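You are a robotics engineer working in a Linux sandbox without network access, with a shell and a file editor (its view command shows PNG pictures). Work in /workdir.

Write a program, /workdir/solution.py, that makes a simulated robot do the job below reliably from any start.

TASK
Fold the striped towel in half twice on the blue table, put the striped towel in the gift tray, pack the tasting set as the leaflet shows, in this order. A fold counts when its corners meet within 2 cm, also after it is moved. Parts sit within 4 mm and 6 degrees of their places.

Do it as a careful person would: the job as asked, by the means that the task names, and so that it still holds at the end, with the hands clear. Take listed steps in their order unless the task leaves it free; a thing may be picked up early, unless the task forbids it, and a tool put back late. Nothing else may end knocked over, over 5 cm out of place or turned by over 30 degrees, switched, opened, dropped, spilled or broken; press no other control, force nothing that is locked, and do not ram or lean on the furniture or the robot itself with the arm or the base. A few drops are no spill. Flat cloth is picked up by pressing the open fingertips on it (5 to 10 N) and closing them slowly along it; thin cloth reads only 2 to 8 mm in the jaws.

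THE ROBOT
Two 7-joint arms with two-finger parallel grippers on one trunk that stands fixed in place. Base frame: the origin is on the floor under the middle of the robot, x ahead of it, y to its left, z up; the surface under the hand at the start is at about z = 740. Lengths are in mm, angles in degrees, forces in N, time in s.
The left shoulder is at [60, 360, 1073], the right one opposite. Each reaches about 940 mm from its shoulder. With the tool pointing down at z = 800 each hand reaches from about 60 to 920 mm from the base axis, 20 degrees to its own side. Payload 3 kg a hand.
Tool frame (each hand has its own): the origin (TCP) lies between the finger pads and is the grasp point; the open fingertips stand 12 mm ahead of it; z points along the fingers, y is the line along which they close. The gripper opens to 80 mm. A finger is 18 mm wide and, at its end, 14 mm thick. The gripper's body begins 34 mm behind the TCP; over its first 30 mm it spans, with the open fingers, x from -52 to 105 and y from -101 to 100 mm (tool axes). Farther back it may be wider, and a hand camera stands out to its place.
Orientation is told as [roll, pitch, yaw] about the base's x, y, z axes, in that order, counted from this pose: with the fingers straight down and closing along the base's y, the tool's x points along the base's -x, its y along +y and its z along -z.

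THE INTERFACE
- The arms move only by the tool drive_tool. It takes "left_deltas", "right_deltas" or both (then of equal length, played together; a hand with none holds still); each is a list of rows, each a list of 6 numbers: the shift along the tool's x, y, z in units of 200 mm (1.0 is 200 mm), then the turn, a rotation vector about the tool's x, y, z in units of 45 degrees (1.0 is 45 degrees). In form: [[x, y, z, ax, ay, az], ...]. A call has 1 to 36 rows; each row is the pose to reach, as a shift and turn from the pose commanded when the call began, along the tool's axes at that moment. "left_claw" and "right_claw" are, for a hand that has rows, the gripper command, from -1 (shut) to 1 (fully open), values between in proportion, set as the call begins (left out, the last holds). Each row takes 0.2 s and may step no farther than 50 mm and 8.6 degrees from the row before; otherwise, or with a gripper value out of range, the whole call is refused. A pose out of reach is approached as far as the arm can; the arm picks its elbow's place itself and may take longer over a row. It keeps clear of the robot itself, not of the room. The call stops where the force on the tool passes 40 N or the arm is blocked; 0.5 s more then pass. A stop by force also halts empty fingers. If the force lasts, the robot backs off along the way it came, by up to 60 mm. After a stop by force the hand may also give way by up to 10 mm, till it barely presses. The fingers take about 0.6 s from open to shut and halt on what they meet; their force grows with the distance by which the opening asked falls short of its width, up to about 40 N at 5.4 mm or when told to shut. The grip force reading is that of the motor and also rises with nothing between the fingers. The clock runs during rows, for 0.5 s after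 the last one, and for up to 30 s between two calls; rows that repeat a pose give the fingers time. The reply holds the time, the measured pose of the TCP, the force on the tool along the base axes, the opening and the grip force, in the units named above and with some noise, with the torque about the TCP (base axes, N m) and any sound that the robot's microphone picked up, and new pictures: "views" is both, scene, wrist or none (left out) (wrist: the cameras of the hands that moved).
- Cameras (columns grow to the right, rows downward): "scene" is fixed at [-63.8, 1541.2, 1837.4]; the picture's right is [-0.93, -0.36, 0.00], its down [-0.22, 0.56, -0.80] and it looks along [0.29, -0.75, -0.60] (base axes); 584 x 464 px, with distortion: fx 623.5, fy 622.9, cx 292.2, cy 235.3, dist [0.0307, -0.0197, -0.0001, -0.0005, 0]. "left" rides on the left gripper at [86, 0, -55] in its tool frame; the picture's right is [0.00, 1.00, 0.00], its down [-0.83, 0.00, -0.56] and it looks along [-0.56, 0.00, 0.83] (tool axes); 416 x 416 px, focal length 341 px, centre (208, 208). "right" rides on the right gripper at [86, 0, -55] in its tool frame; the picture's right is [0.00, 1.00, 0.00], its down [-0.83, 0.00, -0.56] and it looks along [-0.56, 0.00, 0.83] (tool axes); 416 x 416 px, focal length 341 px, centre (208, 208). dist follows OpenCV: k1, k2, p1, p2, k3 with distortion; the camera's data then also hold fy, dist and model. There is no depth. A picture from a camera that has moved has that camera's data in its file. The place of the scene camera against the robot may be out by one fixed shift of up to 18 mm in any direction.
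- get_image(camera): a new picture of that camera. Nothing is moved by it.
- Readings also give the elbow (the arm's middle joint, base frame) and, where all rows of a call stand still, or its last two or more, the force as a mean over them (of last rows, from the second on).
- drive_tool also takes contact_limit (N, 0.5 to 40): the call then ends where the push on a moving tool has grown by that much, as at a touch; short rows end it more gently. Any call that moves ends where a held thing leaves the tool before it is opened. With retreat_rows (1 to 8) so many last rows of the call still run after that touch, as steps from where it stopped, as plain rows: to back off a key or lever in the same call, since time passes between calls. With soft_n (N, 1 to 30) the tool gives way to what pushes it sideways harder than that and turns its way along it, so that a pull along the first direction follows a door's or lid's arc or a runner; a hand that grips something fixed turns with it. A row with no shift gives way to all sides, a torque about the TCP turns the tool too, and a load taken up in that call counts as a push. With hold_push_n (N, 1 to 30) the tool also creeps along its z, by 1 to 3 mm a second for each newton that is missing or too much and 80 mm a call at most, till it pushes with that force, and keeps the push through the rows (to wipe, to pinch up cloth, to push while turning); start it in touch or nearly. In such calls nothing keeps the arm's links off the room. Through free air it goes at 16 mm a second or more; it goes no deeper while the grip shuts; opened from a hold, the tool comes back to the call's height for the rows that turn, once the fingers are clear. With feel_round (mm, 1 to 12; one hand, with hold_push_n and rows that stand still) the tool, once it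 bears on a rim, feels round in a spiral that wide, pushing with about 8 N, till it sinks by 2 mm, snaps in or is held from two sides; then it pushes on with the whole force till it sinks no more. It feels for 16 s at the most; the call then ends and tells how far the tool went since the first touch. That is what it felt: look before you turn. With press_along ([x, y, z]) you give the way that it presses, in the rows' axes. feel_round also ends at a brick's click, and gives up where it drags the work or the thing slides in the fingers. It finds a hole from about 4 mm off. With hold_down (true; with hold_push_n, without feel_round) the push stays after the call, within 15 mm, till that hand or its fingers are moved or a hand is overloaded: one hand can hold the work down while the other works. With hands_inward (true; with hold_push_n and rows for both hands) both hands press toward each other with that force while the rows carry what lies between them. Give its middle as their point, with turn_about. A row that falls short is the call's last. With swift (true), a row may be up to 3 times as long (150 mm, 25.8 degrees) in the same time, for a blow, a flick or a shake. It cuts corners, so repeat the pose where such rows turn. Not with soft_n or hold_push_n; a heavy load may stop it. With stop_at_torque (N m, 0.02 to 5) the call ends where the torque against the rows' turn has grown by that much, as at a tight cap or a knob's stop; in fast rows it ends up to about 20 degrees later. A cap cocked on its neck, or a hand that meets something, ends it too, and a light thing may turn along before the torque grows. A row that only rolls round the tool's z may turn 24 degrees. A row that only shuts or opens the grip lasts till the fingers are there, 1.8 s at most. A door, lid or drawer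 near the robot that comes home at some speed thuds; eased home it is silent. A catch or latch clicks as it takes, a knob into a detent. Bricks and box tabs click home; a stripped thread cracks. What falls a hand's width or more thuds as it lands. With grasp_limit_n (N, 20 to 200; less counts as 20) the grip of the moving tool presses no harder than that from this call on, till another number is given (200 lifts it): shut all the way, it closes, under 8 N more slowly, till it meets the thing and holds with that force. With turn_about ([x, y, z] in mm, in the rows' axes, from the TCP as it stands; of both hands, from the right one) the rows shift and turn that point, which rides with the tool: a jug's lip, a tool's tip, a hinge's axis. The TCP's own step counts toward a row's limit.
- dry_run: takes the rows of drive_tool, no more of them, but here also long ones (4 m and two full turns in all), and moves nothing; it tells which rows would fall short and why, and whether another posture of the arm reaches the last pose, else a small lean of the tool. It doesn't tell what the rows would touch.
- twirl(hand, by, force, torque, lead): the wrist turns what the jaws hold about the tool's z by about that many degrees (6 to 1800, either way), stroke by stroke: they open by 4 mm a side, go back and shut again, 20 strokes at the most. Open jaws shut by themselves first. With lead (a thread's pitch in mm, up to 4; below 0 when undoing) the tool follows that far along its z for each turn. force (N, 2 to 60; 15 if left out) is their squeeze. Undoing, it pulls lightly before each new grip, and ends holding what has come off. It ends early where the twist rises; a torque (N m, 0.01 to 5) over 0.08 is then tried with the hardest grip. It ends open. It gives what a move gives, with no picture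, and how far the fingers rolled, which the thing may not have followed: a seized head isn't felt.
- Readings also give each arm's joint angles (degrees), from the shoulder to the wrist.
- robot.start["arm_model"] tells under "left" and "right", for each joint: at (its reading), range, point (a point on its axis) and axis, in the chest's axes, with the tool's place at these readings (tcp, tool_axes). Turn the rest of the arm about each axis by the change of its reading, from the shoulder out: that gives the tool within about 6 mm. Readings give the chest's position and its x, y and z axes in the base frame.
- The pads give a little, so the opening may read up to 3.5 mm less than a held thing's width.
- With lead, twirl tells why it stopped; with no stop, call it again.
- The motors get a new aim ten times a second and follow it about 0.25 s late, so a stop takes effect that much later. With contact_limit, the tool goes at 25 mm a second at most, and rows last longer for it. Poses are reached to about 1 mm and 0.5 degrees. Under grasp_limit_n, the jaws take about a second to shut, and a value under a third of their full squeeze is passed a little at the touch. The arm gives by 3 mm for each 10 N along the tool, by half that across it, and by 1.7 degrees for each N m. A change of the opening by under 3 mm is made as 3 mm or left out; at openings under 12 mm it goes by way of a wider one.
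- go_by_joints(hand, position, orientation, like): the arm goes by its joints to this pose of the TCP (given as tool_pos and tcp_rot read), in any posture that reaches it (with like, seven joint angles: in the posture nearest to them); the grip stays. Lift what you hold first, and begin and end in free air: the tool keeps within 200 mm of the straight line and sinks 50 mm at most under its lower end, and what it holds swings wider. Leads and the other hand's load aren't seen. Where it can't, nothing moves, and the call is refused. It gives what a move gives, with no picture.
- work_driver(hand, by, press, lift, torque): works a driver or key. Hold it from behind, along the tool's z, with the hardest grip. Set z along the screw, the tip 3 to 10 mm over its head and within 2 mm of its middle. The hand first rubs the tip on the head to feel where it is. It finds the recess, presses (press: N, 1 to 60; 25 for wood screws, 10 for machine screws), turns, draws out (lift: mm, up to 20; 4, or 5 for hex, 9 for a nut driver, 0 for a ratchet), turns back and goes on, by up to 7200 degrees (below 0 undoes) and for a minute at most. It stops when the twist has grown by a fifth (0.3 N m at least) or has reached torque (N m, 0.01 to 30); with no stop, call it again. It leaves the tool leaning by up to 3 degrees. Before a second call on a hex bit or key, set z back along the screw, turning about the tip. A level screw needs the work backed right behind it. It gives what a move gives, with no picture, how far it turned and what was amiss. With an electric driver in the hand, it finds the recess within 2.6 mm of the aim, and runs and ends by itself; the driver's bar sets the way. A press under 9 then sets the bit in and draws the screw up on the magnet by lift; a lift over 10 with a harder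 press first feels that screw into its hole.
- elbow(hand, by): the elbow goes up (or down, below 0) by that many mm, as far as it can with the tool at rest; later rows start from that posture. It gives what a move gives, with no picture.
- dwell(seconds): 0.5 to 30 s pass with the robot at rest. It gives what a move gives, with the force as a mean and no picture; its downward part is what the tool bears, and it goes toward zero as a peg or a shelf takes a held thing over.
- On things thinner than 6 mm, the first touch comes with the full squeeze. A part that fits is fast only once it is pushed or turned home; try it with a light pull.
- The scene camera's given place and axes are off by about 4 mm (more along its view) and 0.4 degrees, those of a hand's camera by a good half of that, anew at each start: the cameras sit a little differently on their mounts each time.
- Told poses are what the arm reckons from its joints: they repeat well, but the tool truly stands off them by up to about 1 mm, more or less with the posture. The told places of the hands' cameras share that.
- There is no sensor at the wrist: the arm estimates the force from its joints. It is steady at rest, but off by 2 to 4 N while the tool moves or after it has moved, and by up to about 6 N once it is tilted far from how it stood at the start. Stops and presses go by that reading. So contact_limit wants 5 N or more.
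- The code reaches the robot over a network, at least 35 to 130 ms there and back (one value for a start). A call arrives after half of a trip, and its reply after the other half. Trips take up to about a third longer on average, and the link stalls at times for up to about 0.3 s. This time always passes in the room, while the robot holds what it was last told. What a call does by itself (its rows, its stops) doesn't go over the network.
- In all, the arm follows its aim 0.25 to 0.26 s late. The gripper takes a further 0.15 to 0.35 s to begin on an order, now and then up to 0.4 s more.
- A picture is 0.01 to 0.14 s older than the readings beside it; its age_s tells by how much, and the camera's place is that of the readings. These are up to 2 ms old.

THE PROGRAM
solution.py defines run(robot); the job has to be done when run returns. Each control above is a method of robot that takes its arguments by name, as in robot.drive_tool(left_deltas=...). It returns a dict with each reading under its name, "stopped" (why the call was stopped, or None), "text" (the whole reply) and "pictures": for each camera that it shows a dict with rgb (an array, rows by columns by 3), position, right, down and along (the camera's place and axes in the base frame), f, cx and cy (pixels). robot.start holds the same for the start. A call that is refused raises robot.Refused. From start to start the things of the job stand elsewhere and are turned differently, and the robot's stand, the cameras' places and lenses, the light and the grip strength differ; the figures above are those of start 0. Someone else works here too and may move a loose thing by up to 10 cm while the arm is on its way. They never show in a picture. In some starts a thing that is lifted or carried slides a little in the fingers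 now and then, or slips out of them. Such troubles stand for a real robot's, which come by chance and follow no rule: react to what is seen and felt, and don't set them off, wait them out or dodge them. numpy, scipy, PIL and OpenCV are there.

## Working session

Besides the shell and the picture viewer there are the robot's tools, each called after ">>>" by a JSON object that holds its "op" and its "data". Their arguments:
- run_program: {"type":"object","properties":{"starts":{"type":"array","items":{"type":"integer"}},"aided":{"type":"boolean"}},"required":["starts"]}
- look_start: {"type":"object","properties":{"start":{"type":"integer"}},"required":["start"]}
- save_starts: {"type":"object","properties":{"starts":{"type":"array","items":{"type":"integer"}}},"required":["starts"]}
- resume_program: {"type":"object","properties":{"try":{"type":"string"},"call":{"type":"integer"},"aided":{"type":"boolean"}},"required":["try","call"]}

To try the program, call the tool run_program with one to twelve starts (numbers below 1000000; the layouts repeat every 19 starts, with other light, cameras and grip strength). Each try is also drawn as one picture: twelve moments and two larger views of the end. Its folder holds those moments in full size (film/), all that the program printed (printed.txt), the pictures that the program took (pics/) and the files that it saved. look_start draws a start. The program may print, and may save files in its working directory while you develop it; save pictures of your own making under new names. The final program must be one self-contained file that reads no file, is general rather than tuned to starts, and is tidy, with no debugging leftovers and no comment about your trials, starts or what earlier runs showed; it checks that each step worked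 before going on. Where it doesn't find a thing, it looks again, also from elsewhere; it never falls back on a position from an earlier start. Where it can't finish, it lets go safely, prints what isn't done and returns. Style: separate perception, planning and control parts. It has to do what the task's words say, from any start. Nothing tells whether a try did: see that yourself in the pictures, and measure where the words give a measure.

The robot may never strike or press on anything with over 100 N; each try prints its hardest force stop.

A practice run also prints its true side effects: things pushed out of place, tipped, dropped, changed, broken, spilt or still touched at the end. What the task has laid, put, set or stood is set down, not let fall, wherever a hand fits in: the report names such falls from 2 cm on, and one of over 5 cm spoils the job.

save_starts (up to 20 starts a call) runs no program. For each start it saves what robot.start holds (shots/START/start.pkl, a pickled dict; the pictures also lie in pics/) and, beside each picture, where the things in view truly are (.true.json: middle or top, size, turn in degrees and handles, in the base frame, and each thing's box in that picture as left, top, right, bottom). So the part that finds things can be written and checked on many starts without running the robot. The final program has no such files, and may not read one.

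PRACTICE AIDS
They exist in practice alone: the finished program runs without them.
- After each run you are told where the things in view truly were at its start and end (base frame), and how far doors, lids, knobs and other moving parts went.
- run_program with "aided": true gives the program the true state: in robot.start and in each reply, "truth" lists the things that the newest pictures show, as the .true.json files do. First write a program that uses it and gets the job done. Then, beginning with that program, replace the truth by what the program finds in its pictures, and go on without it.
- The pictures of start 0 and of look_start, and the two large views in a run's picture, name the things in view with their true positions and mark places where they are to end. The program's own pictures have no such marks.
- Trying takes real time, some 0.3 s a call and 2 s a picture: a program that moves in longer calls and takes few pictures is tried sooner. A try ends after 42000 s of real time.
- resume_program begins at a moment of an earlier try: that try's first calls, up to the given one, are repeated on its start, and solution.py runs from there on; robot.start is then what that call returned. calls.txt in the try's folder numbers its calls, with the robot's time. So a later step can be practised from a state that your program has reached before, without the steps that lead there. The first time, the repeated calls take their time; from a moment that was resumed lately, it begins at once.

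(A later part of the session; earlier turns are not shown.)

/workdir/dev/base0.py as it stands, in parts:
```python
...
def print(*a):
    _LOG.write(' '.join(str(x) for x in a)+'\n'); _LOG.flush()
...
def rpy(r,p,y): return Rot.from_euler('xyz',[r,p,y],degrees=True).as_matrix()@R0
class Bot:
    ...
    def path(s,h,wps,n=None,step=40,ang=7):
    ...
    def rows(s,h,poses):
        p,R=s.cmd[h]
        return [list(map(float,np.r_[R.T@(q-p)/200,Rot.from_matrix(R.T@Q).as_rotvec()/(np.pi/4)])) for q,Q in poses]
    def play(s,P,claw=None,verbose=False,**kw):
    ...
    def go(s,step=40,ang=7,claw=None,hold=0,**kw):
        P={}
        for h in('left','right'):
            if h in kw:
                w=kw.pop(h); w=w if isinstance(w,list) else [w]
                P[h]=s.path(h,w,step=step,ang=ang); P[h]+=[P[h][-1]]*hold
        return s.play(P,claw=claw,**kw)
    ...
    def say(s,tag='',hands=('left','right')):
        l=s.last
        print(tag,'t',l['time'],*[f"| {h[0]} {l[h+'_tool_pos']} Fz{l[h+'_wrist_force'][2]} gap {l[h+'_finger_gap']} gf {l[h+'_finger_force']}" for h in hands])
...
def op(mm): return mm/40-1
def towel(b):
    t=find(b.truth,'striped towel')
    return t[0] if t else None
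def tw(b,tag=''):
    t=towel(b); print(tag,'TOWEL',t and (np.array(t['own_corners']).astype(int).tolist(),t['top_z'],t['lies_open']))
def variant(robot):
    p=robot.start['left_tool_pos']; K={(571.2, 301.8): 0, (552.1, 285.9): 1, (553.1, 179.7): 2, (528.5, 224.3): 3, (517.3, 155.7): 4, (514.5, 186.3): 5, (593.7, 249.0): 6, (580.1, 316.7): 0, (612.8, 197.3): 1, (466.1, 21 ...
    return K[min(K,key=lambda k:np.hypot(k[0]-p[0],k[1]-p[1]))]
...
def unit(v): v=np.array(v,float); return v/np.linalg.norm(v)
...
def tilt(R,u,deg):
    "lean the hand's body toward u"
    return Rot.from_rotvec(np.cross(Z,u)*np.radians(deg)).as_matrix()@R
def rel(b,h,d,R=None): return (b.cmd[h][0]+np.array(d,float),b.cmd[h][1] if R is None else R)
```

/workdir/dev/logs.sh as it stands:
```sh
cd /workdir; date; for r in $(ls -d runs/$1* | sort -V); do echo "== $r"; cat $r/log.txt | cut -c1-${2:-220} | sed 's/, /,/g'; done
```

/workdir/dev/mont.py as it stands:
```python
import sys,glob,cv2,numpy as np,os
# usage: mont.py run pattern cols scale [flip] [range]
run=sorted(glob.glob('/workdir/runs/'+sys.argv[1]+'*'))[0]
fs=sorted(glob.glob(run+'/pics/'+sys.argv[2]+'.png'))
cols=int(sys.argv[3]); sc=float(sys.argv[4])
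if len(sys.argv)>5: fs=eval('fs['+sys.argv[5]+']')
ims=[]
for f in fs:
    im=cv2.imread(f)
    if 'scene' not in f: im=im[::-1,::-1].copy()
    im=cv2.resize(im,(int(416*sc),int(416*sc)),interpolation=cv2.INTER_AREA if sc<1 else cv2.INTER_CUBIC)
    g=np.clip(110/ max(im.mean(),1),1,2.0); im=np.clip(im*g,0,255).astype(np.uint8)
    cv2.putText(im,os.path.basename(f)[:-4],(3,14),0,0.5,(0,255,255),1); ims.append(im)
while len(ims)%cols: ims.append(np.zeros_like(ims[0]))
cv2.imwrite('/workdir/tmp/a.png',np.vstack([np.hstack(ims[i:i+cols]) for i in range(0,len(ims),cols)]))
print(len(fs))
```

View /workdir/tmp/a.png

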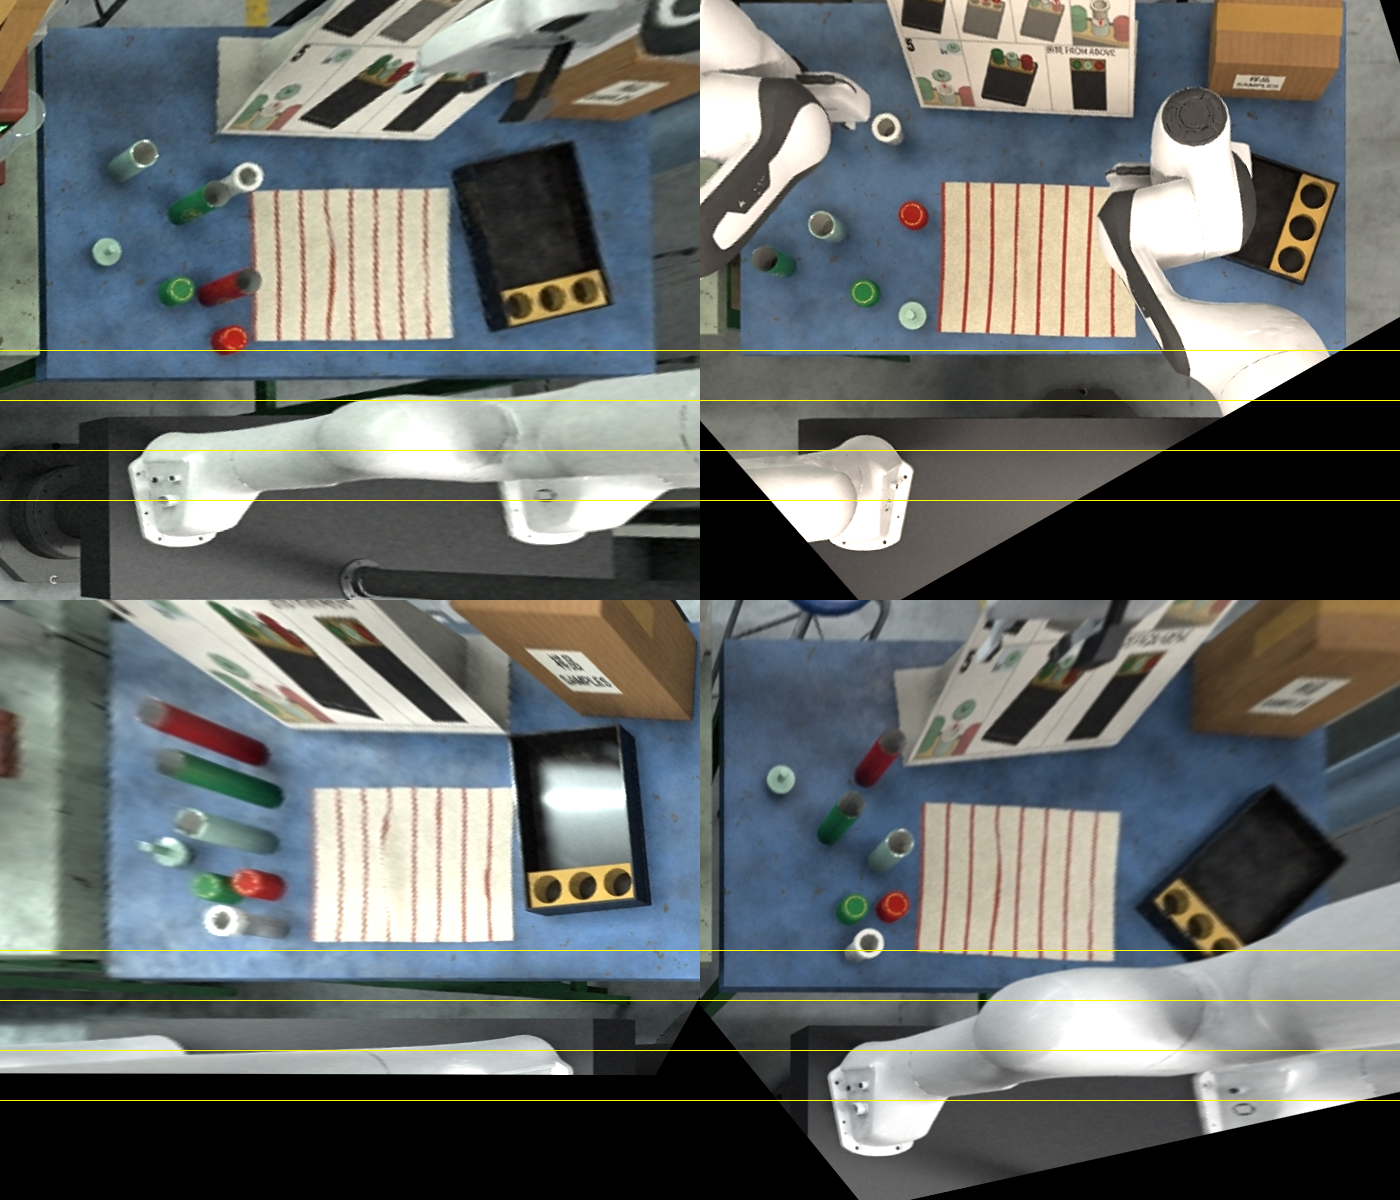

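```bash
cd /workdir; cat > dev/c1.py <<'E'
def corners(b): return np.array(towel(b)['own_corners'])
def pinch1(b,h,g,R,W,F=6,pics=False):
    for k in range(3):
        b.go(**{h:(np.r_[g[:2],757],R)},claw={h:op(W)},step=15)
        b.play({h:[b.cmd[h]]*5},hold_push_n=F); b.say('press',[h])
        b.play({h:[b.cmd[h]]},claw={h:-1},grasp_limit_n=30,hold_push_n=F,**({'views':'wrist'} if pics else {})); b.say('pinch',[h])
        if b.last['stopped']:
            b.play({h:[b.cmd[h]]*2},claw={h:-1},grasp_limit_n=30); b.say('again',[h])
        if .8<b.last[h+'_finger_gap']<12: return
        b.go(**{h:rel(b,h,Z*15)})
def midfold(b,W,xe,ys,pics=False):
    NL,NR,FR,FL=corners(b); u=unit((FL+FR-NL-NR)*[1,1,0]); a=np.degrees(np.arctan2(u[1],u[0]))
    g={'left':(NL+NR)/2+u*20,'right':(FL+FR)/2-u*20}; R=rpy(0,0,a); D=np.linalg.norm(g['left']-g['right'])
    b.go(left=(np.r_[g['left'][0],300,950],R),right=(np.r_[g['right'][:2],900],R))
    b.go(**{h:[(np.r_[g[h][:2],900],R),(np.r_[g[h][:2],775],R)] for h in H},claw={h:op(W) for h in H})
    for h in H: pinch1(b,h,g[h],R,W,pics=pics)
    tw(b)
    free=197-W/2; R1=rpy(0,0,0); xs={'left':xe+20,'right':xe+20+D}
    P=lambda h,y,z:([xs[h],y,753+z],R1)
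    b.go(**{h:[rel(b,h,Z*60),rel(b,h,Z*(free+15))] for h in H},step=25,hold=2,**({'views':'wrist'} if pics else {})); tw(b,'hang'); b.say()
    b.go(**{h:[P(h,ys+235,free+12)]*2+[P(h,ys+185,free-20),P(h,ys+60,60),P(h,ys+20,20),P(h,ys,8)] for h in H},step=20,**({'views':'wrist'} if pics else {})); tw(b,'laid')
    b.go(**{h:b.cmd[h] for h in H},claw={h:op(40) for h in H})
    b.go(**{h:[rel(b,h,Z*130)] for h in H},step=25,**({'views':'wrist'} if pics else {})); tw(b,'up')
def tippose(h,tip,th,W):
    R=tilt(rpy(0,0,-90 if h=='left' else 90),-X,th); t=np.radians(th)
    zt=np.array([np.sin(t),0,-np.cos(t)]); yt=np.array([np.cos(t),0,np.sin(t)])
    return (np.array(tip,float)+W/2*yt-12*zt,R)
E
cat > dev/e8.py <<'E'
def run(robot):
    b=Bot(robot); v=variant(robot); print('variant',v); E=250
    midfold(b,[30,40,50,30,40,50,60][v],E-28,-98,pics=v<3)
    NL,NR,FR,FL=corners(b); e={'left':min(NL[0],NR[0]),'right':E-28}; yf=min(NL[1],NR[1]); ys={'left':yf-24,'right':yf-197+26}
    th,hh,push,inw,rise,th1=[(18,15,4,14,25,18),(18,15,4,14,30,32),(18,15,8,20,30,32),(15,13,4,20,25,15),(22,13,4,10,30,35),(18,15,2,8,30,35),(18,15,6,25,35,25)][v]
    b.go(left=([300,330,950],rpy(0,0,-60)),right=([450,-330,950],rpy(0,0,60)),claw={h:1 for h in H})
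    T=lambda h,x,z,t=th,W=80:tippose(h,[e[h]+x,ys[h],740+z],t,W)
    k=hh*np.tan(np.radians(th))
    b.go(**{h:[T(h,-8,100),T(h,-8,25)] for h in H},views='wrist')
    b.go(**{h:[T(h,-7+k,-hh)] for h in H},step=12,views='wrist'); b.say('down'); tw(b)
    b.go(**{h:[T(h,push+k,-hh),T(h,push+k+inw,rise-hh,th1)] for h in H},step=8,ang=4,views='wrist'); b.say('lift'); tw(b)
    for W0,W1,dz in((80,50,8),(50,24,14),(24,0,18)):
        b.play({h:[b.cmd[h]]+b.path(h,[T(h,push+k+inw+dz*.5,rise-hh+dz,th1,W1)],n=[2]) for h in H},claw={h:op(W1) for h in H},views='wrist'); b.say('close')
    tw(b)
    R={'left':rpy(0,0,-90),'right':rpy(0,0,90)}
    b.go(**{h:[([e[h]+70,ys[h],880],R[h]),([e[h]+130,ys[h],1060],R[h])] for h in H},step=25,hold=3,views='wrist'); b.say('hang'); tw(b)
E
cat dev/base0.py dev/c1.py dev/e8.py > solution.py; python3 -m py_compile solution.py
```

```text
(no output)
```

>>> {"op": "run_program", "data": {"starts": [0,19,38,57,76,95,114], "aided": true}}

```text
start 0: the program ran to its end; ended at 30 s after 13 calls; force stops 0; side effects: none; picture: runs/012_start0/film.png
truly, at the start (base frame, mm): striped towel middle [460.0, 10.0, 741.0], its own corners [[311.0, 206.0, 741.0], [313.0, -188.0, 742.0], [610.0, -187.0, 741.0], [608.0, 208.0, 741.0]], 98% lying open; blue table top [590.0, 10.0, 740.0], turned -90.0 degrees; gift tray top [540.0, -321.0, 745.0], turned 102.0 degrees; gift tray middle [506.0, -328.0, 752.0], turned 102.0 degrees; tea caddy middle [565.0, 345.0, 772.0], turned -120.0 degrees; tea caddy middle [402.0, 289.0, 772.0], turned -98.0 degrees; tasting cup middle [651.0, 464.0, 765.0], turned -124.0 degrees; cup infuser middle [612.0, 256.0, 760.0], turned 102.0 degrees; cup lid middle [485.0, 499.0, 752.0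], turned 132.0 degrees; caddy lid middle [407.0, 363.0, 749.0], turned -93.0 degrees; caddy lid middle [309.0, 261.0, 749.0], turned -114.0 degrees; samples carton middle [825.0, -430.0, 805.0], turned -93.0 degrees; leaflet middle [809.0, 57.0, 873.0], turned -92.0 degrees
truly, at the end (base frame, mm): striped towel middle [365.0, -10.0, 742.0], its own corners [[221.0, 92.0, 732.0], [223.0, 86.0, 730.0], [515.0, 80.0, 741.0], [515.0, 87.0, 743.0]], 51% lying open; blue table top [590.0, 10.0, 740.0], turned -90.0 degrees; gift tray top [540.0, -321.0, 745.0], turned 102.0 degrees; gift tray middle [506.0, -328.0, 752.0], turned 102.0 degrees; tea caddy middle [565.0, 345.0, 772.0], turned -120.0 degrees; tea caddy middle [402.0, 289.0, 772.0], turned -98.0 degrees; tasting cup middle [651.0, 464.0, 765.0], turned -124.0 degrees; cup infuser middle [612.0, 256.0, 760.0], turned 102.0 degrees; cup lid middle [485.0, 499.0, 752.0], turned 132.0 degrees; caddy lid middle [407.0, 363.0, 749.0], turned -93.0 degrees; caddy lid middle [309.0, 261.0, 749.0], turned -114.0 degrees; samples carton middle [825.0, -430.0, 805.0], turned -93.0 degrees

start 19: the program ran to its end; ended at 30 s after 13 calls; force stops 0; side effects: none; picture: runs/012_start19/film.png
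truly, at the start (base frame, mm): striped towel middle [460.0, 10.0, 741.0], its own corners [[311.0, 206.0, 741.0], [313.0, -188.0, 742.0], [610.0, -187.0, 741.0], [608.0, 208.0, 741.0]], 98% lying open; blue table top [590.0, 10.0, 740.0], turned -90.0 degrees; gift tray top [540.0, -321.0, 745.0], turned 102.0 degrees; gift tray middle [506.0, -328.0, 752.0], turned 102.0 degrees; tea caddy middle [565.0, 345.0, 772.0], turned -120.0 degrees; tea caddy middle [402.0, 289.0, 772.0], turned -98.0 degrees; tasting cup middle [651.0, 464.0, 765.0], turned -124.0 degrees; cup infuser middle [612.0, 256.0, 760.0], turned 102.0 degrees; cup lid middle [485.0, 499.0, 752.0], turned 132.0 degrees; caddy lid middle [407.0, 363.0, 749.0], turned -93.0 degrees; caddy lid middle [309.0, 261.0, 749.0], turned -114.0 degrees; samples carton middle [825.0, -430.0, 805.0], turned -93.0 degrees; leaflet middle [809.0, 57.0, 873.0], turned -92.0 degrees
truly, at the end (base frame, mm): striped towel middle [369.0, -11.0, 742.0], its own corners [[222.0, 88.0, 736.0], [224.0, 83.0, 733.0], [520.0, 81.0, 742.0], [519.0, 87.0, 743.0]], 52% lying open; blue table top [590.0, 10.0, 740.0], turned -90.0 degrees; gift tray top [540.0, -321.0, 745.0], turned 102.0 degrees; gift tray middle [506.0, -328.0, 752.0], turned 102.0 degrees; tea caddy middle [565.0, 345.0, 772.0], turned -120.0 degrees; tea caddy middle [402.0, 289.0, 772.0], turned -98.0 degrees; tasting cup middle [651.0, 464.0, 765.0], turned -124.0 degrees; cup lid middle [485.0, 499.0, 752.0], turned 132.0 degrees; caddy lid middle [407.0, 363.0, 749.0], turned -93.0 degrees; caddy lid middle [309.0, 261.0, 749.0], turned -114.0 degrees; samples carton middle [825.0, -430.0, 805.0], turned -93.0 degrees

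start 38: the program ran to its end; ended at 39 s after 14 calls; force stops 0; side effects: none; picture: runs/012_start38/film.png
truly, at the start (base frame, mm): striped towel middle [460.0, 10.0, 741.0], its own corners [[311.0, 206.0, 741.0], [313.0, -188.0, 742.0], [610.0, -187.0, 741.0], [608.0, 208.0, 741.0]], 98% lying open; blue table top [590.0, 10.0, 740.0], turned -90.0 degrees; gift tray top [540.0, -321.0, 745.0], turned 102.0 degrees; gift tray middle [506.0, -328.0, 752.0], turned 102.0 degrees; tea caddy middle [565.0, 345.0, 772.0], turned -120.0 degrees; tea caddy middle [402.0, 289.0, 772.0], turned -98.0 degrees; tasting cup middle [651.0, 464.0, 765.0], turned -124.0 degrees; cup infuser middle [612.0, 256.0, 760.0], turned 102.0 degrees; cup lid middle [485.0, 499.0, 752.0], turned 132.0 degrees; caddy lid middle [407.0, 363.0, 749.0], turned -93.0 degrees; caddy lid middle [309.0, 261.0, 749.0], turned -114.0 degrees; leaflet middle [809.0, 57.0, 873.0], turned -92.0 degrees; samples carton middle [825.0, -430.0, 805.0], turned -93.0 degrees
truly, at the end (base frame, mm): striped towel middle [370.0, -15.0, 742.0], its own corners [[227.0, 85.0, 735.0], [224.0, 26.0, 733.0], [518.0, 31.0, 741.0], [523.0, 72.0, 741.0]], 49% lying open; blue table top [590.0, 10.0, 740.0], turned -90.0 degrees; gift tray top [540.0, -321.0, 745.0], turned 102.0 degrees; gift tray middle [506.0, -328.0, 752.0], turned 102.0 degrees; tea caddy middle [565.0, 345.0, 772.0], turned -120.0 degrees; tea caddy middle [402.0, 289.0, 772.0], turned -98.0 degrees; tasting cup middle [651.0, 464.0, 765.0], turned -124.0 degrees; cup infuser middle [612.0, 256.0, 760.0], turned 102.0 degrees; cup lid middle [485.0, 499.0, 752.0], turned 132.0 degrees; caddy lid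 middle [407.0, 363.0, 749.0], turned -93.0 degrees; caddy lid middle [309.0, 261.0, 749.0], turned -114.0 degrees; samples carton middle [825.0, -430.0, 805.0], turned -93.0 degrees

start 57: the program ran to its end; ended at 34 s after 14 calls; force stops 0; side effects: none; picture: runs/012_start57/film.png
truly, at the start (base frame, mm): striped towel middle [460.0, 10.0, 741.0], its own corners [[311.0, 206.0, 741.0], [313.0, -188.0, 742.0], [610.0, -187.0, 741.0], [608.0, 208.0, 741.0]], 98% lying open; blue table top [590.0, 10.0, 740.0], turned -90.0 degrees; gift tray top [540.0, -321.0, 745.0], turned 102.0 degrees; gift tray middle [506.0, -329.0, 752.0], turned 102.0 degrees; tea caddy middle [565.0, 345.0, 772.0], turned -120.0 degrees; tea caddy middle [402.0, 288.0, 772.0], turned -98.0 degrees; tasting cup middle [651.0, 464.0, 765.0], turned -124.0 degrees; cup infuser middle [612.0, 256.0, 760.0], turned 102.0 degrees; cup lid middle [485.0, 499.0, 752.0], turned 132.0 degrees; caddy lid middle [407.0, 363.0, 749.0], turned -93.0 degrees; caddy lid middle [310.0, 261.0, 749.0], turned -114.0 degrees; leaflet middle [809.0, 56.0, 873.0], turned -92.0 degrees; samples carton middle [825.0, -430.0, 805.0], turned -93.0 degrees
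truly, at the end (base frame, mm): striped towel middle [368.0, -12.0, 742.0], its own corners [[221.0, 88.0, 736.0], [221.0, 79.0, 732.0], [516.0, 83.0, 741.0], [518.0, 87.0, 743.0]], 53% lying open; blue table top [590.0, 10.0, 740.0], turned -90.0 degrees; gift tray top [540.0, -321.0, 745.0], turned 102.0 degrees; gift tray middle [506.0, -329.0, 752.0], turned 102.0 degrees; tea caddy middle [565.0, 345.0, 772.0], turned -120.0 degrees; tea caddy middle [402.0, 288.0, 772.0], turned -98.0 degrees; tasting cup middle [651.0, 464.0, 765.0], turned -124.0 degrees; cup infuser middle [612.0, 256.0, 760.0], turned 102.0 degrees; cup lid middle [485.0, 499.0, 752.0], turned 132.0 degrees; caddy lid middle [407.0, 363.0, 749.0], turned -93.0 degrees; caddy lid middle [310.0, 261.0, 749.0], turned -114.0 degrees; samples carton middle [825.0, -430.0, 805.0], turned -93.0 degrees

start 76: the program ran to its end; ended at 32 s after 13 calls; force stops 0; side effects: none; picture: runs/012_start76/film.png
truly, at the start (base frame, mm): striped towel middle [460.0, 10.0, 741.0], its own corners [[311.0, 206.0, 741.0], [313.0, -188.0, 742.0], [610.0, -187.0, 741.0], [608.0, 208.0, 741.0]], 98% lying open; blue table top [590.0, 10.0, 740.0], turned -90.0 degrees; gift tray top [540.0, -321.0, 745.0], turned 102.0 degrees; gift tray middle [506.0, -329.0, 752.0], turned 102.0 degrees; tea caddy middle [565.0, 345.0, 772.0], turned -120.0 degrees; tea caddy middle [402.0, 288.0, 772.0], turned -98.0 degrees; tasting cup middle [651.0, 464.0, 765.0], turned -124.0 degrees; cup infuser middle [612.0, 256.0, 760.0], turned 102.0 degrees; cup lid middle [485.0, 499.0, 752.0], turned 132.0 degrees; caddy lid middle [407.0, 363.0, 749.0], turned -93.0 degrees; caddy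 lid middle [310.0, 261.0, 749.0], turned -114.0 degrees; leaflet middle [809.0, 56.0, 873.0], turned -92.0 degrees; samples carton middle [825.0, -430.0, 805.0], turned -93.0 degrees
truly, at the end (base frame, mm): striped towel middle [370.0, -11.0, 742.0], its own corners [[221.0, 87.0, 741.0], [227.0, 58.0, 729.0], [519.0, 55.0, 741.0], [519.0, 86.0, 741.0]], 51% lying open; blue table top [590.0, 10.0, 740.0], turned -90.0 degrees; gift tray top [540.0, -321.0, 745.0], turned 102.0 degrees; gift tray middle [506.0, -329.0, 752.0], turned 102.0 degrees; tea caddy middle [565.0, 345.0, 772.0], turned -120.0 degrees; tea caddy middle [402.0, 288.0, 772.0], turned -98.0 degrees; tasting cup middle [651.0, 464.0, 765.0], turned -124.0 degrees; cup infuser middle [612.0, 256.0, 760.0], turned 102.0 degrees; cup lid middle [485.0, 499.0, 752.0], turned 132.0 degrees; caddy lid middle [407.0, 363.0, 749.0], turned -93.0 degrees; caddy lid middle [310.0, 261.0, 749.0], turned -114.0 degrees; samples carton middle [825.0, -430.0, 805.0], turned -93.0 degrees

start 95: the program ran to its end; ended at 33 s after 13 calls; force stops 0; side effects: none; picture: runs/012_start95/film.png
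truly, at the start (base frame, mm): striped towel middle [460.0, 10.0, 741.0], its own corners [[311.0, 206.0, 741.0], [313.0, -188.0, 742.0], [610.0, -187.0, 741.0], [608.0, 208.0, 741.0]], 98% lying open; blue table top [590.0, 10.0, 740.0], turned -90.0 degrees; gift tray top [540.0, -321.0, 745.0], turned 102.0 degrees; gift tray middle [506.0, -328.0, 752.0], turned 102.0 degrees; tea caddy middle [565.0, 345.0, 772.0], turned -120.0 degrees; tea caddy middle [402.0, 289.0, 772.0], turned -98.0 degrees; tasting cup middle [651.0, 464.0, 765.0], turned -124.0 degrees; cup infuser middle [612.0, 256.0, 760.0], turned 102.0 degrees; cup lid middle [485.0, 499.0, 752.0], turned 132.0 degrees; caddy lid middle [407.0, 363.0, 749.0], turned -93.0 degrees; caddy lid middle [309.0, 261.0, 749.0], turned -114.0 degrees; leaflet middle [809.0, 57.0, 873.0], turned -92.0 degrees; samples carton middle [825.0, -430.0, 805.0], turned -93.0 degrees
truly, at the end (base frame, mm): striped towel middle [373.0, -18.0, 742.0], its own corners [[230.0, 85.0, 739.0], [226.0, 26.0, 735.0], [520.0, 26.0, 741.0], [527.0, 67.0, 741.0]], 49% lying open; blue table top [590.0, 10.0, 740.0], turned -90.0 degrees; gift tray top [540.0, -321.0, 745.0], turned 102.0 degrees; gift tray middle [506.0, -328.0, 752.0], turned 102.0 degrees; tea caddy middle [565.0, 345.0, 772.0], turned -120.0 degrees; tea caddy middle [402.0, 289.0, 772.0], turned -98.0 degrees; tasting cup middle [651.0, 464.0, 765.0], turned -124.0 degrees; cup infuser middle [612.0, 256.0, 760.0], turned 102.0 degrees; cup lid middle [485.0, 499.0, 752.0], turned 132.0 degrees; caddy lid middle [407.0, 363.0, 749.0], turned -93.0 degrees; caddy lid middle [309.0, 261.0, 749.0], turned -114.0 degrees; samples carton middle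 [825.0, -430.0, 805.0], turned -93.0 degrees

start 114: the program ran to its end; ended at 38 s after 13 calls; force stops 0; side effects: none; picture: runs/012_start114/film.png
truly, at the start (base frame, mm): striped towel middle [460.0, 10.0, 741.0], its own corners [[311.0, 206.0, 741.0], [313.0, -188.0, 742.0], [610.0, -187.0, 741.0], [608.0, 208.0, 741.0]], 98% lying open; blue table top [590.0, 10.0, 740.0], turned -90.0 degrees; gift tray top [540.0, -321.0, 745.0], turned 102.0 degrees; gift tray middle [506.0, -328.0, 752.0], turned 102.0 degrees; tea caddy middle [565.0, 345.0, 772.0], turned -120.0 degrees; tea caddy middle [402.0, 289.0, 772.0], turned -98.0 degrees; tasting cup middle [651.0, 464.0, 765.0], turned -124.0 degrees; cup infuser middle [612.0, 256.0, 760.0], turned 102.0 degrees; cup lid middle [485.0, 499.0, 752.0], turned 132.0 degrees; caddy lid middle [407.0, 363.0, 749.0], turned -93.0 degrees; caddy lid middle [309.0, 261.0, 749.0], turned -114.0 degrees; leaflet middle [809.0, 57.0, 873.0], turned -92.0 degrees; samples carton middle [825.0, -430.0, 805.0], turned -93.0 degrees
truly, at the end (base frame, mm): striped towel middle [366.0, -23.0, 742.0], its own corners [[219.0, 74.0, 732.0], [221.0, 66.0, 730.0], [515.0, 69.0, 741.0], [514.0, 74.0, 743.0]], 48% lying open; blue table top [590.0, 10.0, 740.0], turned -90.0 degrees; gift tray top [540.0, -321.0, 745.0], turned 102.0 degrees; gift tray middle [506.0, -328.0, 752.0], turned 102.0 degrees; tea caddy middle [565.0, 345.0, 772.0], turned -120.0 degrees; tea caddy middle [402.0, 289.0, 772.0], turned -98.0 degrees; tasting cup middle [651.0, 464.0, 765.0], turned -124.0 degrees; cup infuser middle [612.0, 256.0, 760.0], turned 102.0 degrees; cup lid middle [485.0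, 499.0, 752.0], turned 132.0 degrees; caddy lid middle [407.0, 363.0, 749.0], turned -93.0 degrees; caddy lid middle [309.0, 261.0, 749.0], turned -114.0 degrees; samples carton middle [825.0, -430.0, 805.0], turned -93.0 degrees
```

```bash
cd /workdir; bash dev/logs.sh 012 260; python3 dev/mont.py 012_start38 '*[tf]' 4 0.8 2:
```

```text
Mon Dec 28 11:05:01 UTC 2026
== runs/012_start0
variant 0
press t 8.4 | l [331.9,9.2,753.7] Fz4.1 gap 29.9 gf 0.1
pinch t 10.2 | l [332.1,8.9,753.6] Fz5.7 gap 1.7 gf 40.0
press t 12.7 | r [589.2,10.4,753.4] Fz4.7 gap 30.4 gf 0.0
pinch t 14.7 | r [589.1,10.4,753.3] Fz6.4 gap 2.3 gf 39.9
 TOWEL ([[305,194,741],[308,-175,742],[607,-175,741],[605,196,741]],756.0,0.95)
hang TOWEL ([[307,-2,751],[310,-15,752],[607,6,750],[605,11,749]],948.0,0.09)
 t 17.5 | l [331.5,8.8,948.6] Fz-0.6 gap 1.7 gf 39.7 | r [588.9,10.1,947.5] Fz-0.7 gap 2.3 gf 39.7
laid TOWEL ([[217,87,732],[220,81,731],[515,80,741],[514,87,743]],760.0,0.5)
up TOWEL ([[221,92,732],[223,86,730],[515,80,741],[515,87,743]],755.0,0.51)
SHORT left [300. 330. 950.] [296.7 309.5 946.4] ['left_joint angles: [-44.9,-98.6,69.3,173.7,70.3,100.9,-96.1]',"left hand out of reach,approached as far as the arm can: row 11 (row 11: the arm would meet the robot's body; short by 20.0 mm and 3.0 degr
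== runs/012_start19
variant 1
press t 9.0 | l [332.0,8.7,753.6] Fz3.9 gap 40.0 gf 0.1
pinch t 10.9 | l [332.2,8.7,753.5] Fz5.3 gap 2.3 gf 28.6
press t 13.5 | r [589.6,10.2,754.1] Fz6.3 gap 40.0 gf 0.1
pinch t 15.6 | r [589.8,10.7,754.1] Fz5.8 gap 2.3 gf 36.9
 TOWEL ([[310,191,741],[313,-171,742],[611,-169,741],[608,192,741]],755.0,0.9)
hang TOWEL ([[309,20,746],[311,10,745],[609,4,745],[607,11,744]],945.0,0.05)
 t 18.4 | l [330.7,8.7,943.7] Fz1.0 gap 2.3 gf 29.3 | r [588.9,9.1,943.2] Fz-1.8 gap 2.3 gf 37.0
laid TOWEL ([[222,88,736],[224,83,734],[520,80,742],[519,86,743]],759.0,0.49)
up TOWEL ([[222,88,736],[224,83,733],[520,81,742],[519,87,743]],753.0,0.52)
SHORT left [300. 330. 950.] [297.3 309.3 946.9] ['left_joint angles: [-44.9,-98.6,69.3,173.6,70.3,100.9,-96.1]',"left hand out of reach,approached as far as the arm can: row 11 (row 11: the arm would meet the robot's body; short by 20.0 mm and 3.0 degr
== runs/012_start38
variant 2
press t 8.7 | l [332.8,8.9,754.1] Fz6.3 gap 50.0 gf 0.1
pinch t 14.2 | l [332.4,8.8,754.1] Fz6.5 gap 2.6 gf 12.0
press t 16.7 | r [589.4,10.4,754.1] Fz4.9 gap 50.0 gf 0.0
pinch t 22.3 | r [589.1,11.2,754.2] Fz6.2 gap 3.1 gf 4.4
 TOWEL ([[313,189,741],[316,-172,742],[614,-166,741],[612,179,741]],755.0,0.9)
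hang TOWEL ([[317,7,741],[314,-6,741],[611,-9,744],[612,27,761]],940.0,0.09)
 t 25.1 | l [333.1,7.9,939.3] Fz-1.1 gap 2.6 gf 12.2 | r [589.6,10.0,938.8] Fz-0.7 gap 2.9 gf 3.9
laid TOWEL ([[229,86,737],[225,26,734],[521,24,741],[526,64,741]],760.0,0.47)
up TOWEL ([[227,85,735],[224,26,733],[518,31,741],[523,72,741]],756.0,0.49)
SHORT left [250.   2. 789.] [300.5 324.6 948.7] ['left_joint angles: [-47.6,-96.5,68.4,173.6,69.0,98.5,-102.1]',"left hand out of reach,approached as far as the arm can: row 1 (row 1: the arm would meet the robot's body; short by 33.0 mm and 3.0 degree
== runs/012_start57
variant 3
press t 8.7 | l [331.9,10.0,754.0] Fz4.4 gap 29.9 gf 0.0
pinch t 9.9 | l [332.1,9.6,754.1] Fz4.9 gap 2.3 gf 32.8
press t 12.5 | r [589.3,10.9,753.9] Fz6.3 gap 30.2 gf 0.0
pinch t 18.1 | r [589.3,11.1,753.9] Fz6.1 gap 2.9 gf 5.3
 TOWEL ([[310,194,741],[312,-175,742],[610,-174,741],[607,196,741]],754.0,0.92)
hang TOWEL ([[309,24,752],[311,10,752],[608,6,750],[607,12,749]],949.0,0.07)
 t 21.0 | l [332.0,9.4,949.8] Fz0.4 gap 2.3 gf 33.3 | r [589.8,10.6,948.1] Fz1.3 gap 2.9 gf 5.7
laid TOWEL ([[220,88,736],[221,79,732],[516,82,741],[518,86,743]],761.0,0.51)
up TOWEL ([[221,88,736],[221,79,732],[516,83,741],[518,87,743]],755.0,0.53)
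SHORT left [249.  55. 787.] [299.9 327.2 948.4] ['left_joint angles: [-48.7,-97.9,68.7,173.7,69.7,100.0,-103.3]',"left hand out of reach,approached as far as the arm can: row 1 (row 1: the arm would meet the robot's body; short by 34.0 mm and 4.0 degre
== runs/012_start76
variant 4
press t 8.3 | l [332.4,8.2,754.0] Fz4.0 gap 40.0 gf 0.1
pinch t 10.5 | l [332.6,8.3,753.9] Fz12.1 gap 2.3 gf 40.0
press t 13.1 | r [589.3,10.7,754.3] Fz5.6 gap 40.0 gf 0.1
pinch t 15.2 | r [589.3,11.0,754.2] Fz7.7 gap 2.3 gf 40.0
 TOWEL ([[308,189,741],[313,-172,742],[612,-169,741],[607,194,741]],756.0,0.91)
hang TOWEL ([[310,18,745],[312,6,745],[610,5,745],[608,11,744]],944.0,0.06)
 t 18.0 | l [331.7,9.5,943.0] Fz-3.2 gap 2.3 gf 40.5 | r [589.4,11.4,943.2] Fz0.9 gap 2.3 gf 40.4
laid TOWEL ([[221,87,741],[227,58,729],[520,55,741],[519,86,741]],760.0,0.48)
up TOWEL ([[221,87,741],[227,58,729],[519,55,741],[519,86,741]],750.0,0.51)
SHORT left [300. 330. 950.] [297.4 308.8 943.5] ['left_joint angles: [-44.6,-98.7,70.2,173.8,71.3,100.8,-95.6]',"left hand out of reach,approached as far as the arm can: row 11 (row 11: the arm would meet the robot's body; short by 24.0 mm and 3.0 degr
== runs/012_start95
variant 5
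press t 10.2 | l [332.2,9.2,753.8] Fz4.9 gap 50.0 gf 0.0
pinch t 12.8 | l [331.9,9.0,753.8] Fz5.3 gap 2.2 gf 39.0
press t 15.4 | r [589.2,10.2,754.2] Fz5.2 gap 50.0 gf 0.1
pinch t 18.0 | r [589.0,10.5,754.2] Fz3.9 gap 2.2 gf 38.6
 TOWEL ([[313,189,741],[316,-172,742],[615,-165,741],[612,179,741]],757.0,0.89)
hang TOWEL ([[319,20,741],[314,5,741],[612,-2,745],[616,18,757]],940.0,0.08)
 t 20.8 | l [332.3,8.6,939.2] Fz1.5 gap 2.2 gf 39.3 | r [589.5,9.7,939.6] Fz-2.3 gap 2.2 gf 39.1
laid TOWEL ([[232,86,740],[226,26,736],[522,19,741],[530,61,741]],760.0,0.47)
up TOWEL ([[230,85,739],[226,26,735],[520,26,741],[527,67,741]],757.0,0.49)
SHORT left [300. 330. 950.] [298.  314.8 946.7] ['left_joint angles: [-45.7,-97.4,68.9,173.7,69.8,99.8,-97.8]',"left hand out of reach,approached as far as the arm can: row 11 (row 11: the arm would meet the robot's body; short by 15.0 mm and 2.0 degre
== runs/012_start114
variant 6
press t 8.8 | l [332.2,8.7,753.9] Fz5.0 gap 60.1 gf 0.0
pinch t 14.4 | l [332.1,8.9,754.0] Fz6.1 gap 3.6 gf 6.7
press t 17.0 | r [588.8,10.6,753.8] Fz5.0 gap 60.1 gf 0.0
pinch t 22.6 | r [588.8,10.7,753.9] Fz4.8 gap 3.9 gf 8.0
 TOWEL ([[306,180,741],[309,-160,742],[608,-160,741],[605,180,741]],760.0,0.87)
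hang TOWEL ([[306,23,750],[309,5,750],[607,8,751],[603,11,751]],935.0,0.08)
 t 25.3 | l [331.6,9.3,934.1] Fz-0.5 gap 3.6 gf 7.2 | r [588.2,9.7,934.2] Fz0.6 gap 3.9 gf 8.2
laid TOWEL ([[218,73,732],[220,66,731],[515,69,741],[514,73,743]],764.0,0.47)
up TOWEL ([[219,74,732],[221,66,730],[515,69,741],[514,74,743]],763.0,0.48)
SHORT left [300. 330. 950.] [297.  309.  945.4] ['left_joint angles: [-44.7,-98.7,69.6,173.8,70.8,100.8,-95.8]',"left hand out of reach,approached as far as the arm can: row 11 (row 11: the arm would meet the robot's body; short by 21.0 mm and 3.0 degr
10
```

View /workdir/tmp/a.png

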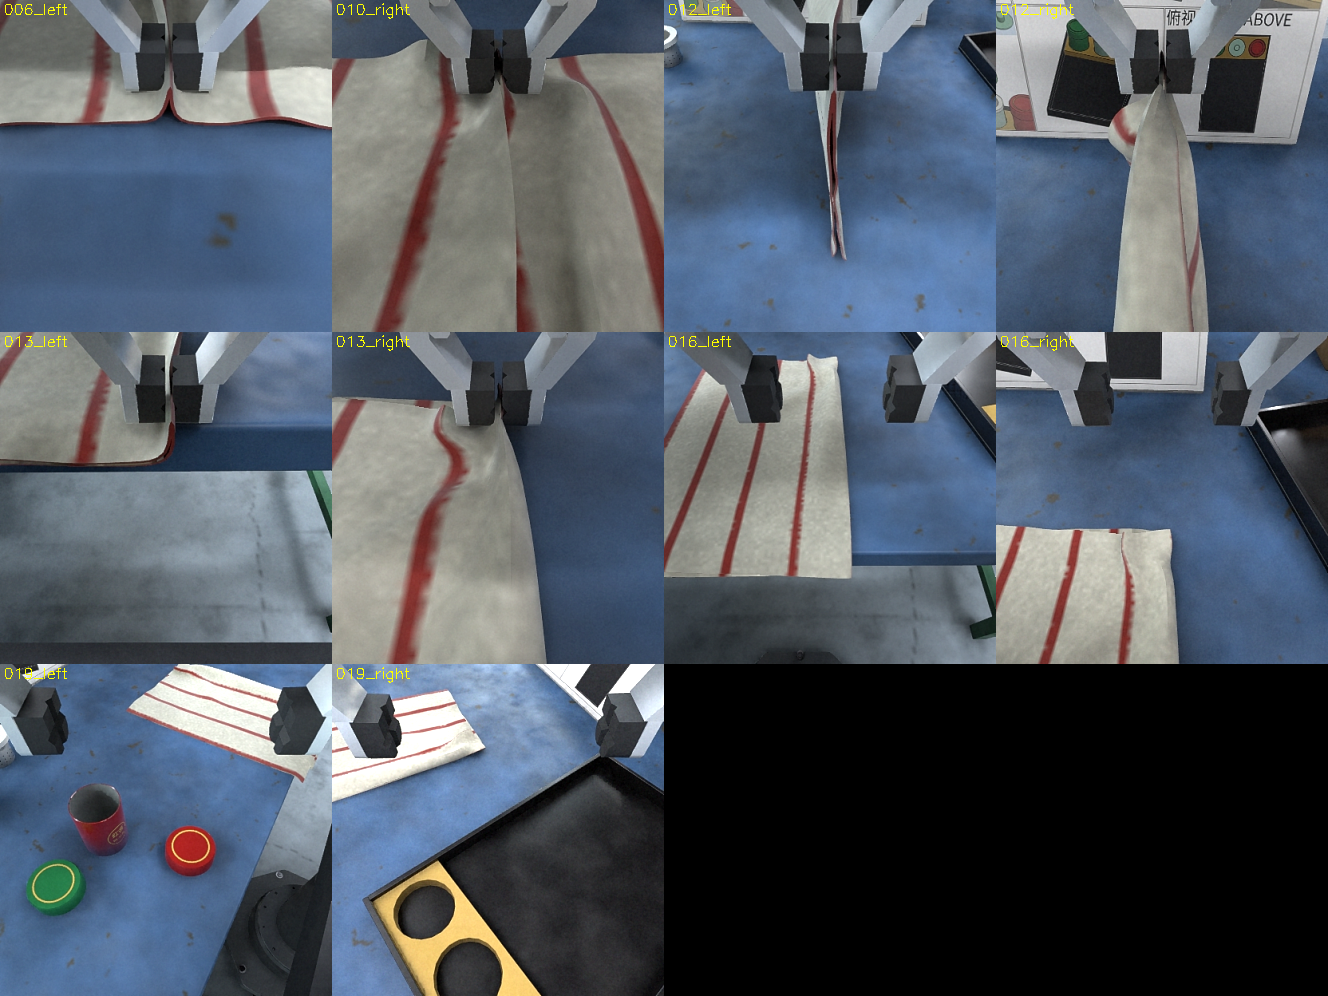

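```bash
cd /workdir; cat runs/012_start57/calls.txt | cut -c1-150; cat > dev/e9.py <<'E'
def dry(b,P):
    a={h+'_deltas':b.rows(h,v) for h,v in P.items()}
    r=b.r.dry_run(**a); return ' / '.join(l for l in r['text'].split('\n') if 'short' in l or 'reach' in l)[:330]
def run(robot):
    b=Bot(robot); E=250
    b.go(left=([300,130,930],rpy(0,0,-60)),right=([450,-250,950],rpy(0,0,60)),claw={h:1 for h in H})
    NL,NR,FR,FL=corners(b); e={'left':min(NL[0],NR[0]),'right':E-28}; yf=min(NL[1],NR[1]); ys={'left':yf-24,'right':yf-197+30}
    th,hh,push,inw,rise,th1=18,18,4,14,32,32
    T=lambda h,x,z,t=th,W=80:tippose(h,[e[h]+x,ys[h],740+z],t,W)
    b.go(**{h:[T(h,-8,100),T(h,-8,35)] for h in H},views='wrist'); print(b.last['text'])
    for t in (12,18,25,35,45):
        for z in (-10,-15,-20,-25,-30):
            print(t,z,dry(b,{h:[T(h,0,z,t)] for h in H}))
    k=hh*np.tan(np.radians(th))
    b.go(**{h:[T(h,-7+k,-hh)] for h in H},step=12,views='wrist'); b.say('down'); tw(b)
    b.go(**{h:[T(h,push+k,-hh),T(h,push+k+inw,rise-hh,th1)] for h in H},step=8,ang=4,views='wrist'); b.say('lift'); tw(b)
    for W0,W1,dz in((80,50,8),(50,24,14),(24,0,18)):
        b.play({h:[b.cmd[h]]+b.path(h,[T(h,push+k+inw+dz*.5,rise-hh+dz,th1,W1)],n=[2]) for h in H},claw={h:op(W1) for h in H},views='wrist'); b.say('close')
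    tw(b)
    R={'left':rpy(0,0,-90),'right':rpy(0,0,90)}
    b.go(**{h:[([e[h]+70,ys[h],880],R[h]),([e[h]+130,ys[h],1060],R[h])] for h in H},step=25,hold=3,views='wrist'); b.say('hang'); tw(b)
E
cat dev/base0.py dev/c1.py dev/e9.py > solution.py; python3 -m py_compile solution.py
```

```text
1 3.0 s drive_tool
2 6.2 s drive_tool
3 7.2 s drive_tool
4 8.7 s drive_tool
5 9.9 s drive_tool
6 10.9 s drive_tool
7 12.5 s drive_tool
8 18.1 s drive_tool
9 21.0 s drive_tool
10 26.8 s drive_tool
11 28.1 s drive_tool
12 29.9 s drive_tool
13 32.9 s drive_tool
14 33.7 s drive_tool
```

>>> {"op": "resume_program", "data": {"try": "012_start57", "call": 12, "aided": true}}

```text
start 57: the program ran to its end; ended at 50 s after 33 calls; force stops 0; side effects: set towel is still touched; picture: runs/013_start57/film.png
truly, at the start (base frame, mm): striped towel middle [460.0, 10.0, 741.0], its own corners [[311.0, 206.0, 741.0], [313.0, -188.0, 742.0], [610.0, -187.0, 741.0], [608.0, 208.0, 741.0]], 98% lying open; blue table top [590.0, 10.0, 740.0], turned -90.0 degrees; gift tray top [540.0, -321.0, 745.0], turned 102.0 degrees; gift tray middle [506.0, -329.0, 752.0], turned 102.0 degrees; tea caddy middle [565.0, 345.0, 772.0], turned -120.0 degrees; tea caddy middle [402.0, 288.0, 772.0], turned -98.0 degrees; tasting cup middle [651.0, 464.0, 765.0], turned -124.0 degrees; cup infuser middle [612.0, 256.0, 760.0], turned 102.0 degrees; cup lid middle [485.0, 499.0, 752.0], turned 132.0 degrees; caddy lid middle [407.0, 363.0, 749.0], turned -93.0 degrees; caddy lid middle [310.0, 261.0, 749.0], turned -114.0 degrees; leaflet middle [809.0, 56.0, 873.0], turned -92.0 degrees; samples carton middle [825.0, -430.0, 805.0], turned -93.0 degrees
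truly, at the end (base frame, mm): striped towel middle [351.0, -19.0, 916.0], its own corners [[351.0, 76.0, 1058.0], [350.0, 66.0, 1060.0], [340.0, 62.0, 762.0], [398.0, 63.0, 762.0]], 9% lying open; blue table top [590.0, 10.0, 740.0], turned -90.0 degrees; gift tray top [540.0, -321.0, 745.0], turned 102.0 degrees; gift tray middle [506.0, -329.0, 752.0], turned 102.0 degrees; tea caddy middle [565.0, 345.0, 772.0], turned -120.0 degrees; tea caddy middle [402.0, 288.0, 772.0], turned -98.0 degrees; tasting cup middle [651.0, 464.0, 765.0], turned -124.0 degrees; cup infuser middle [612.0, 256.0, 760.0], turned 102.0 degrees; cup lid middle [485.0, 499.0, 752.0], turned 132.0 degrees; caddy lid middle [407.0, 363.0, 749.0], turned -93.0 degrees
```

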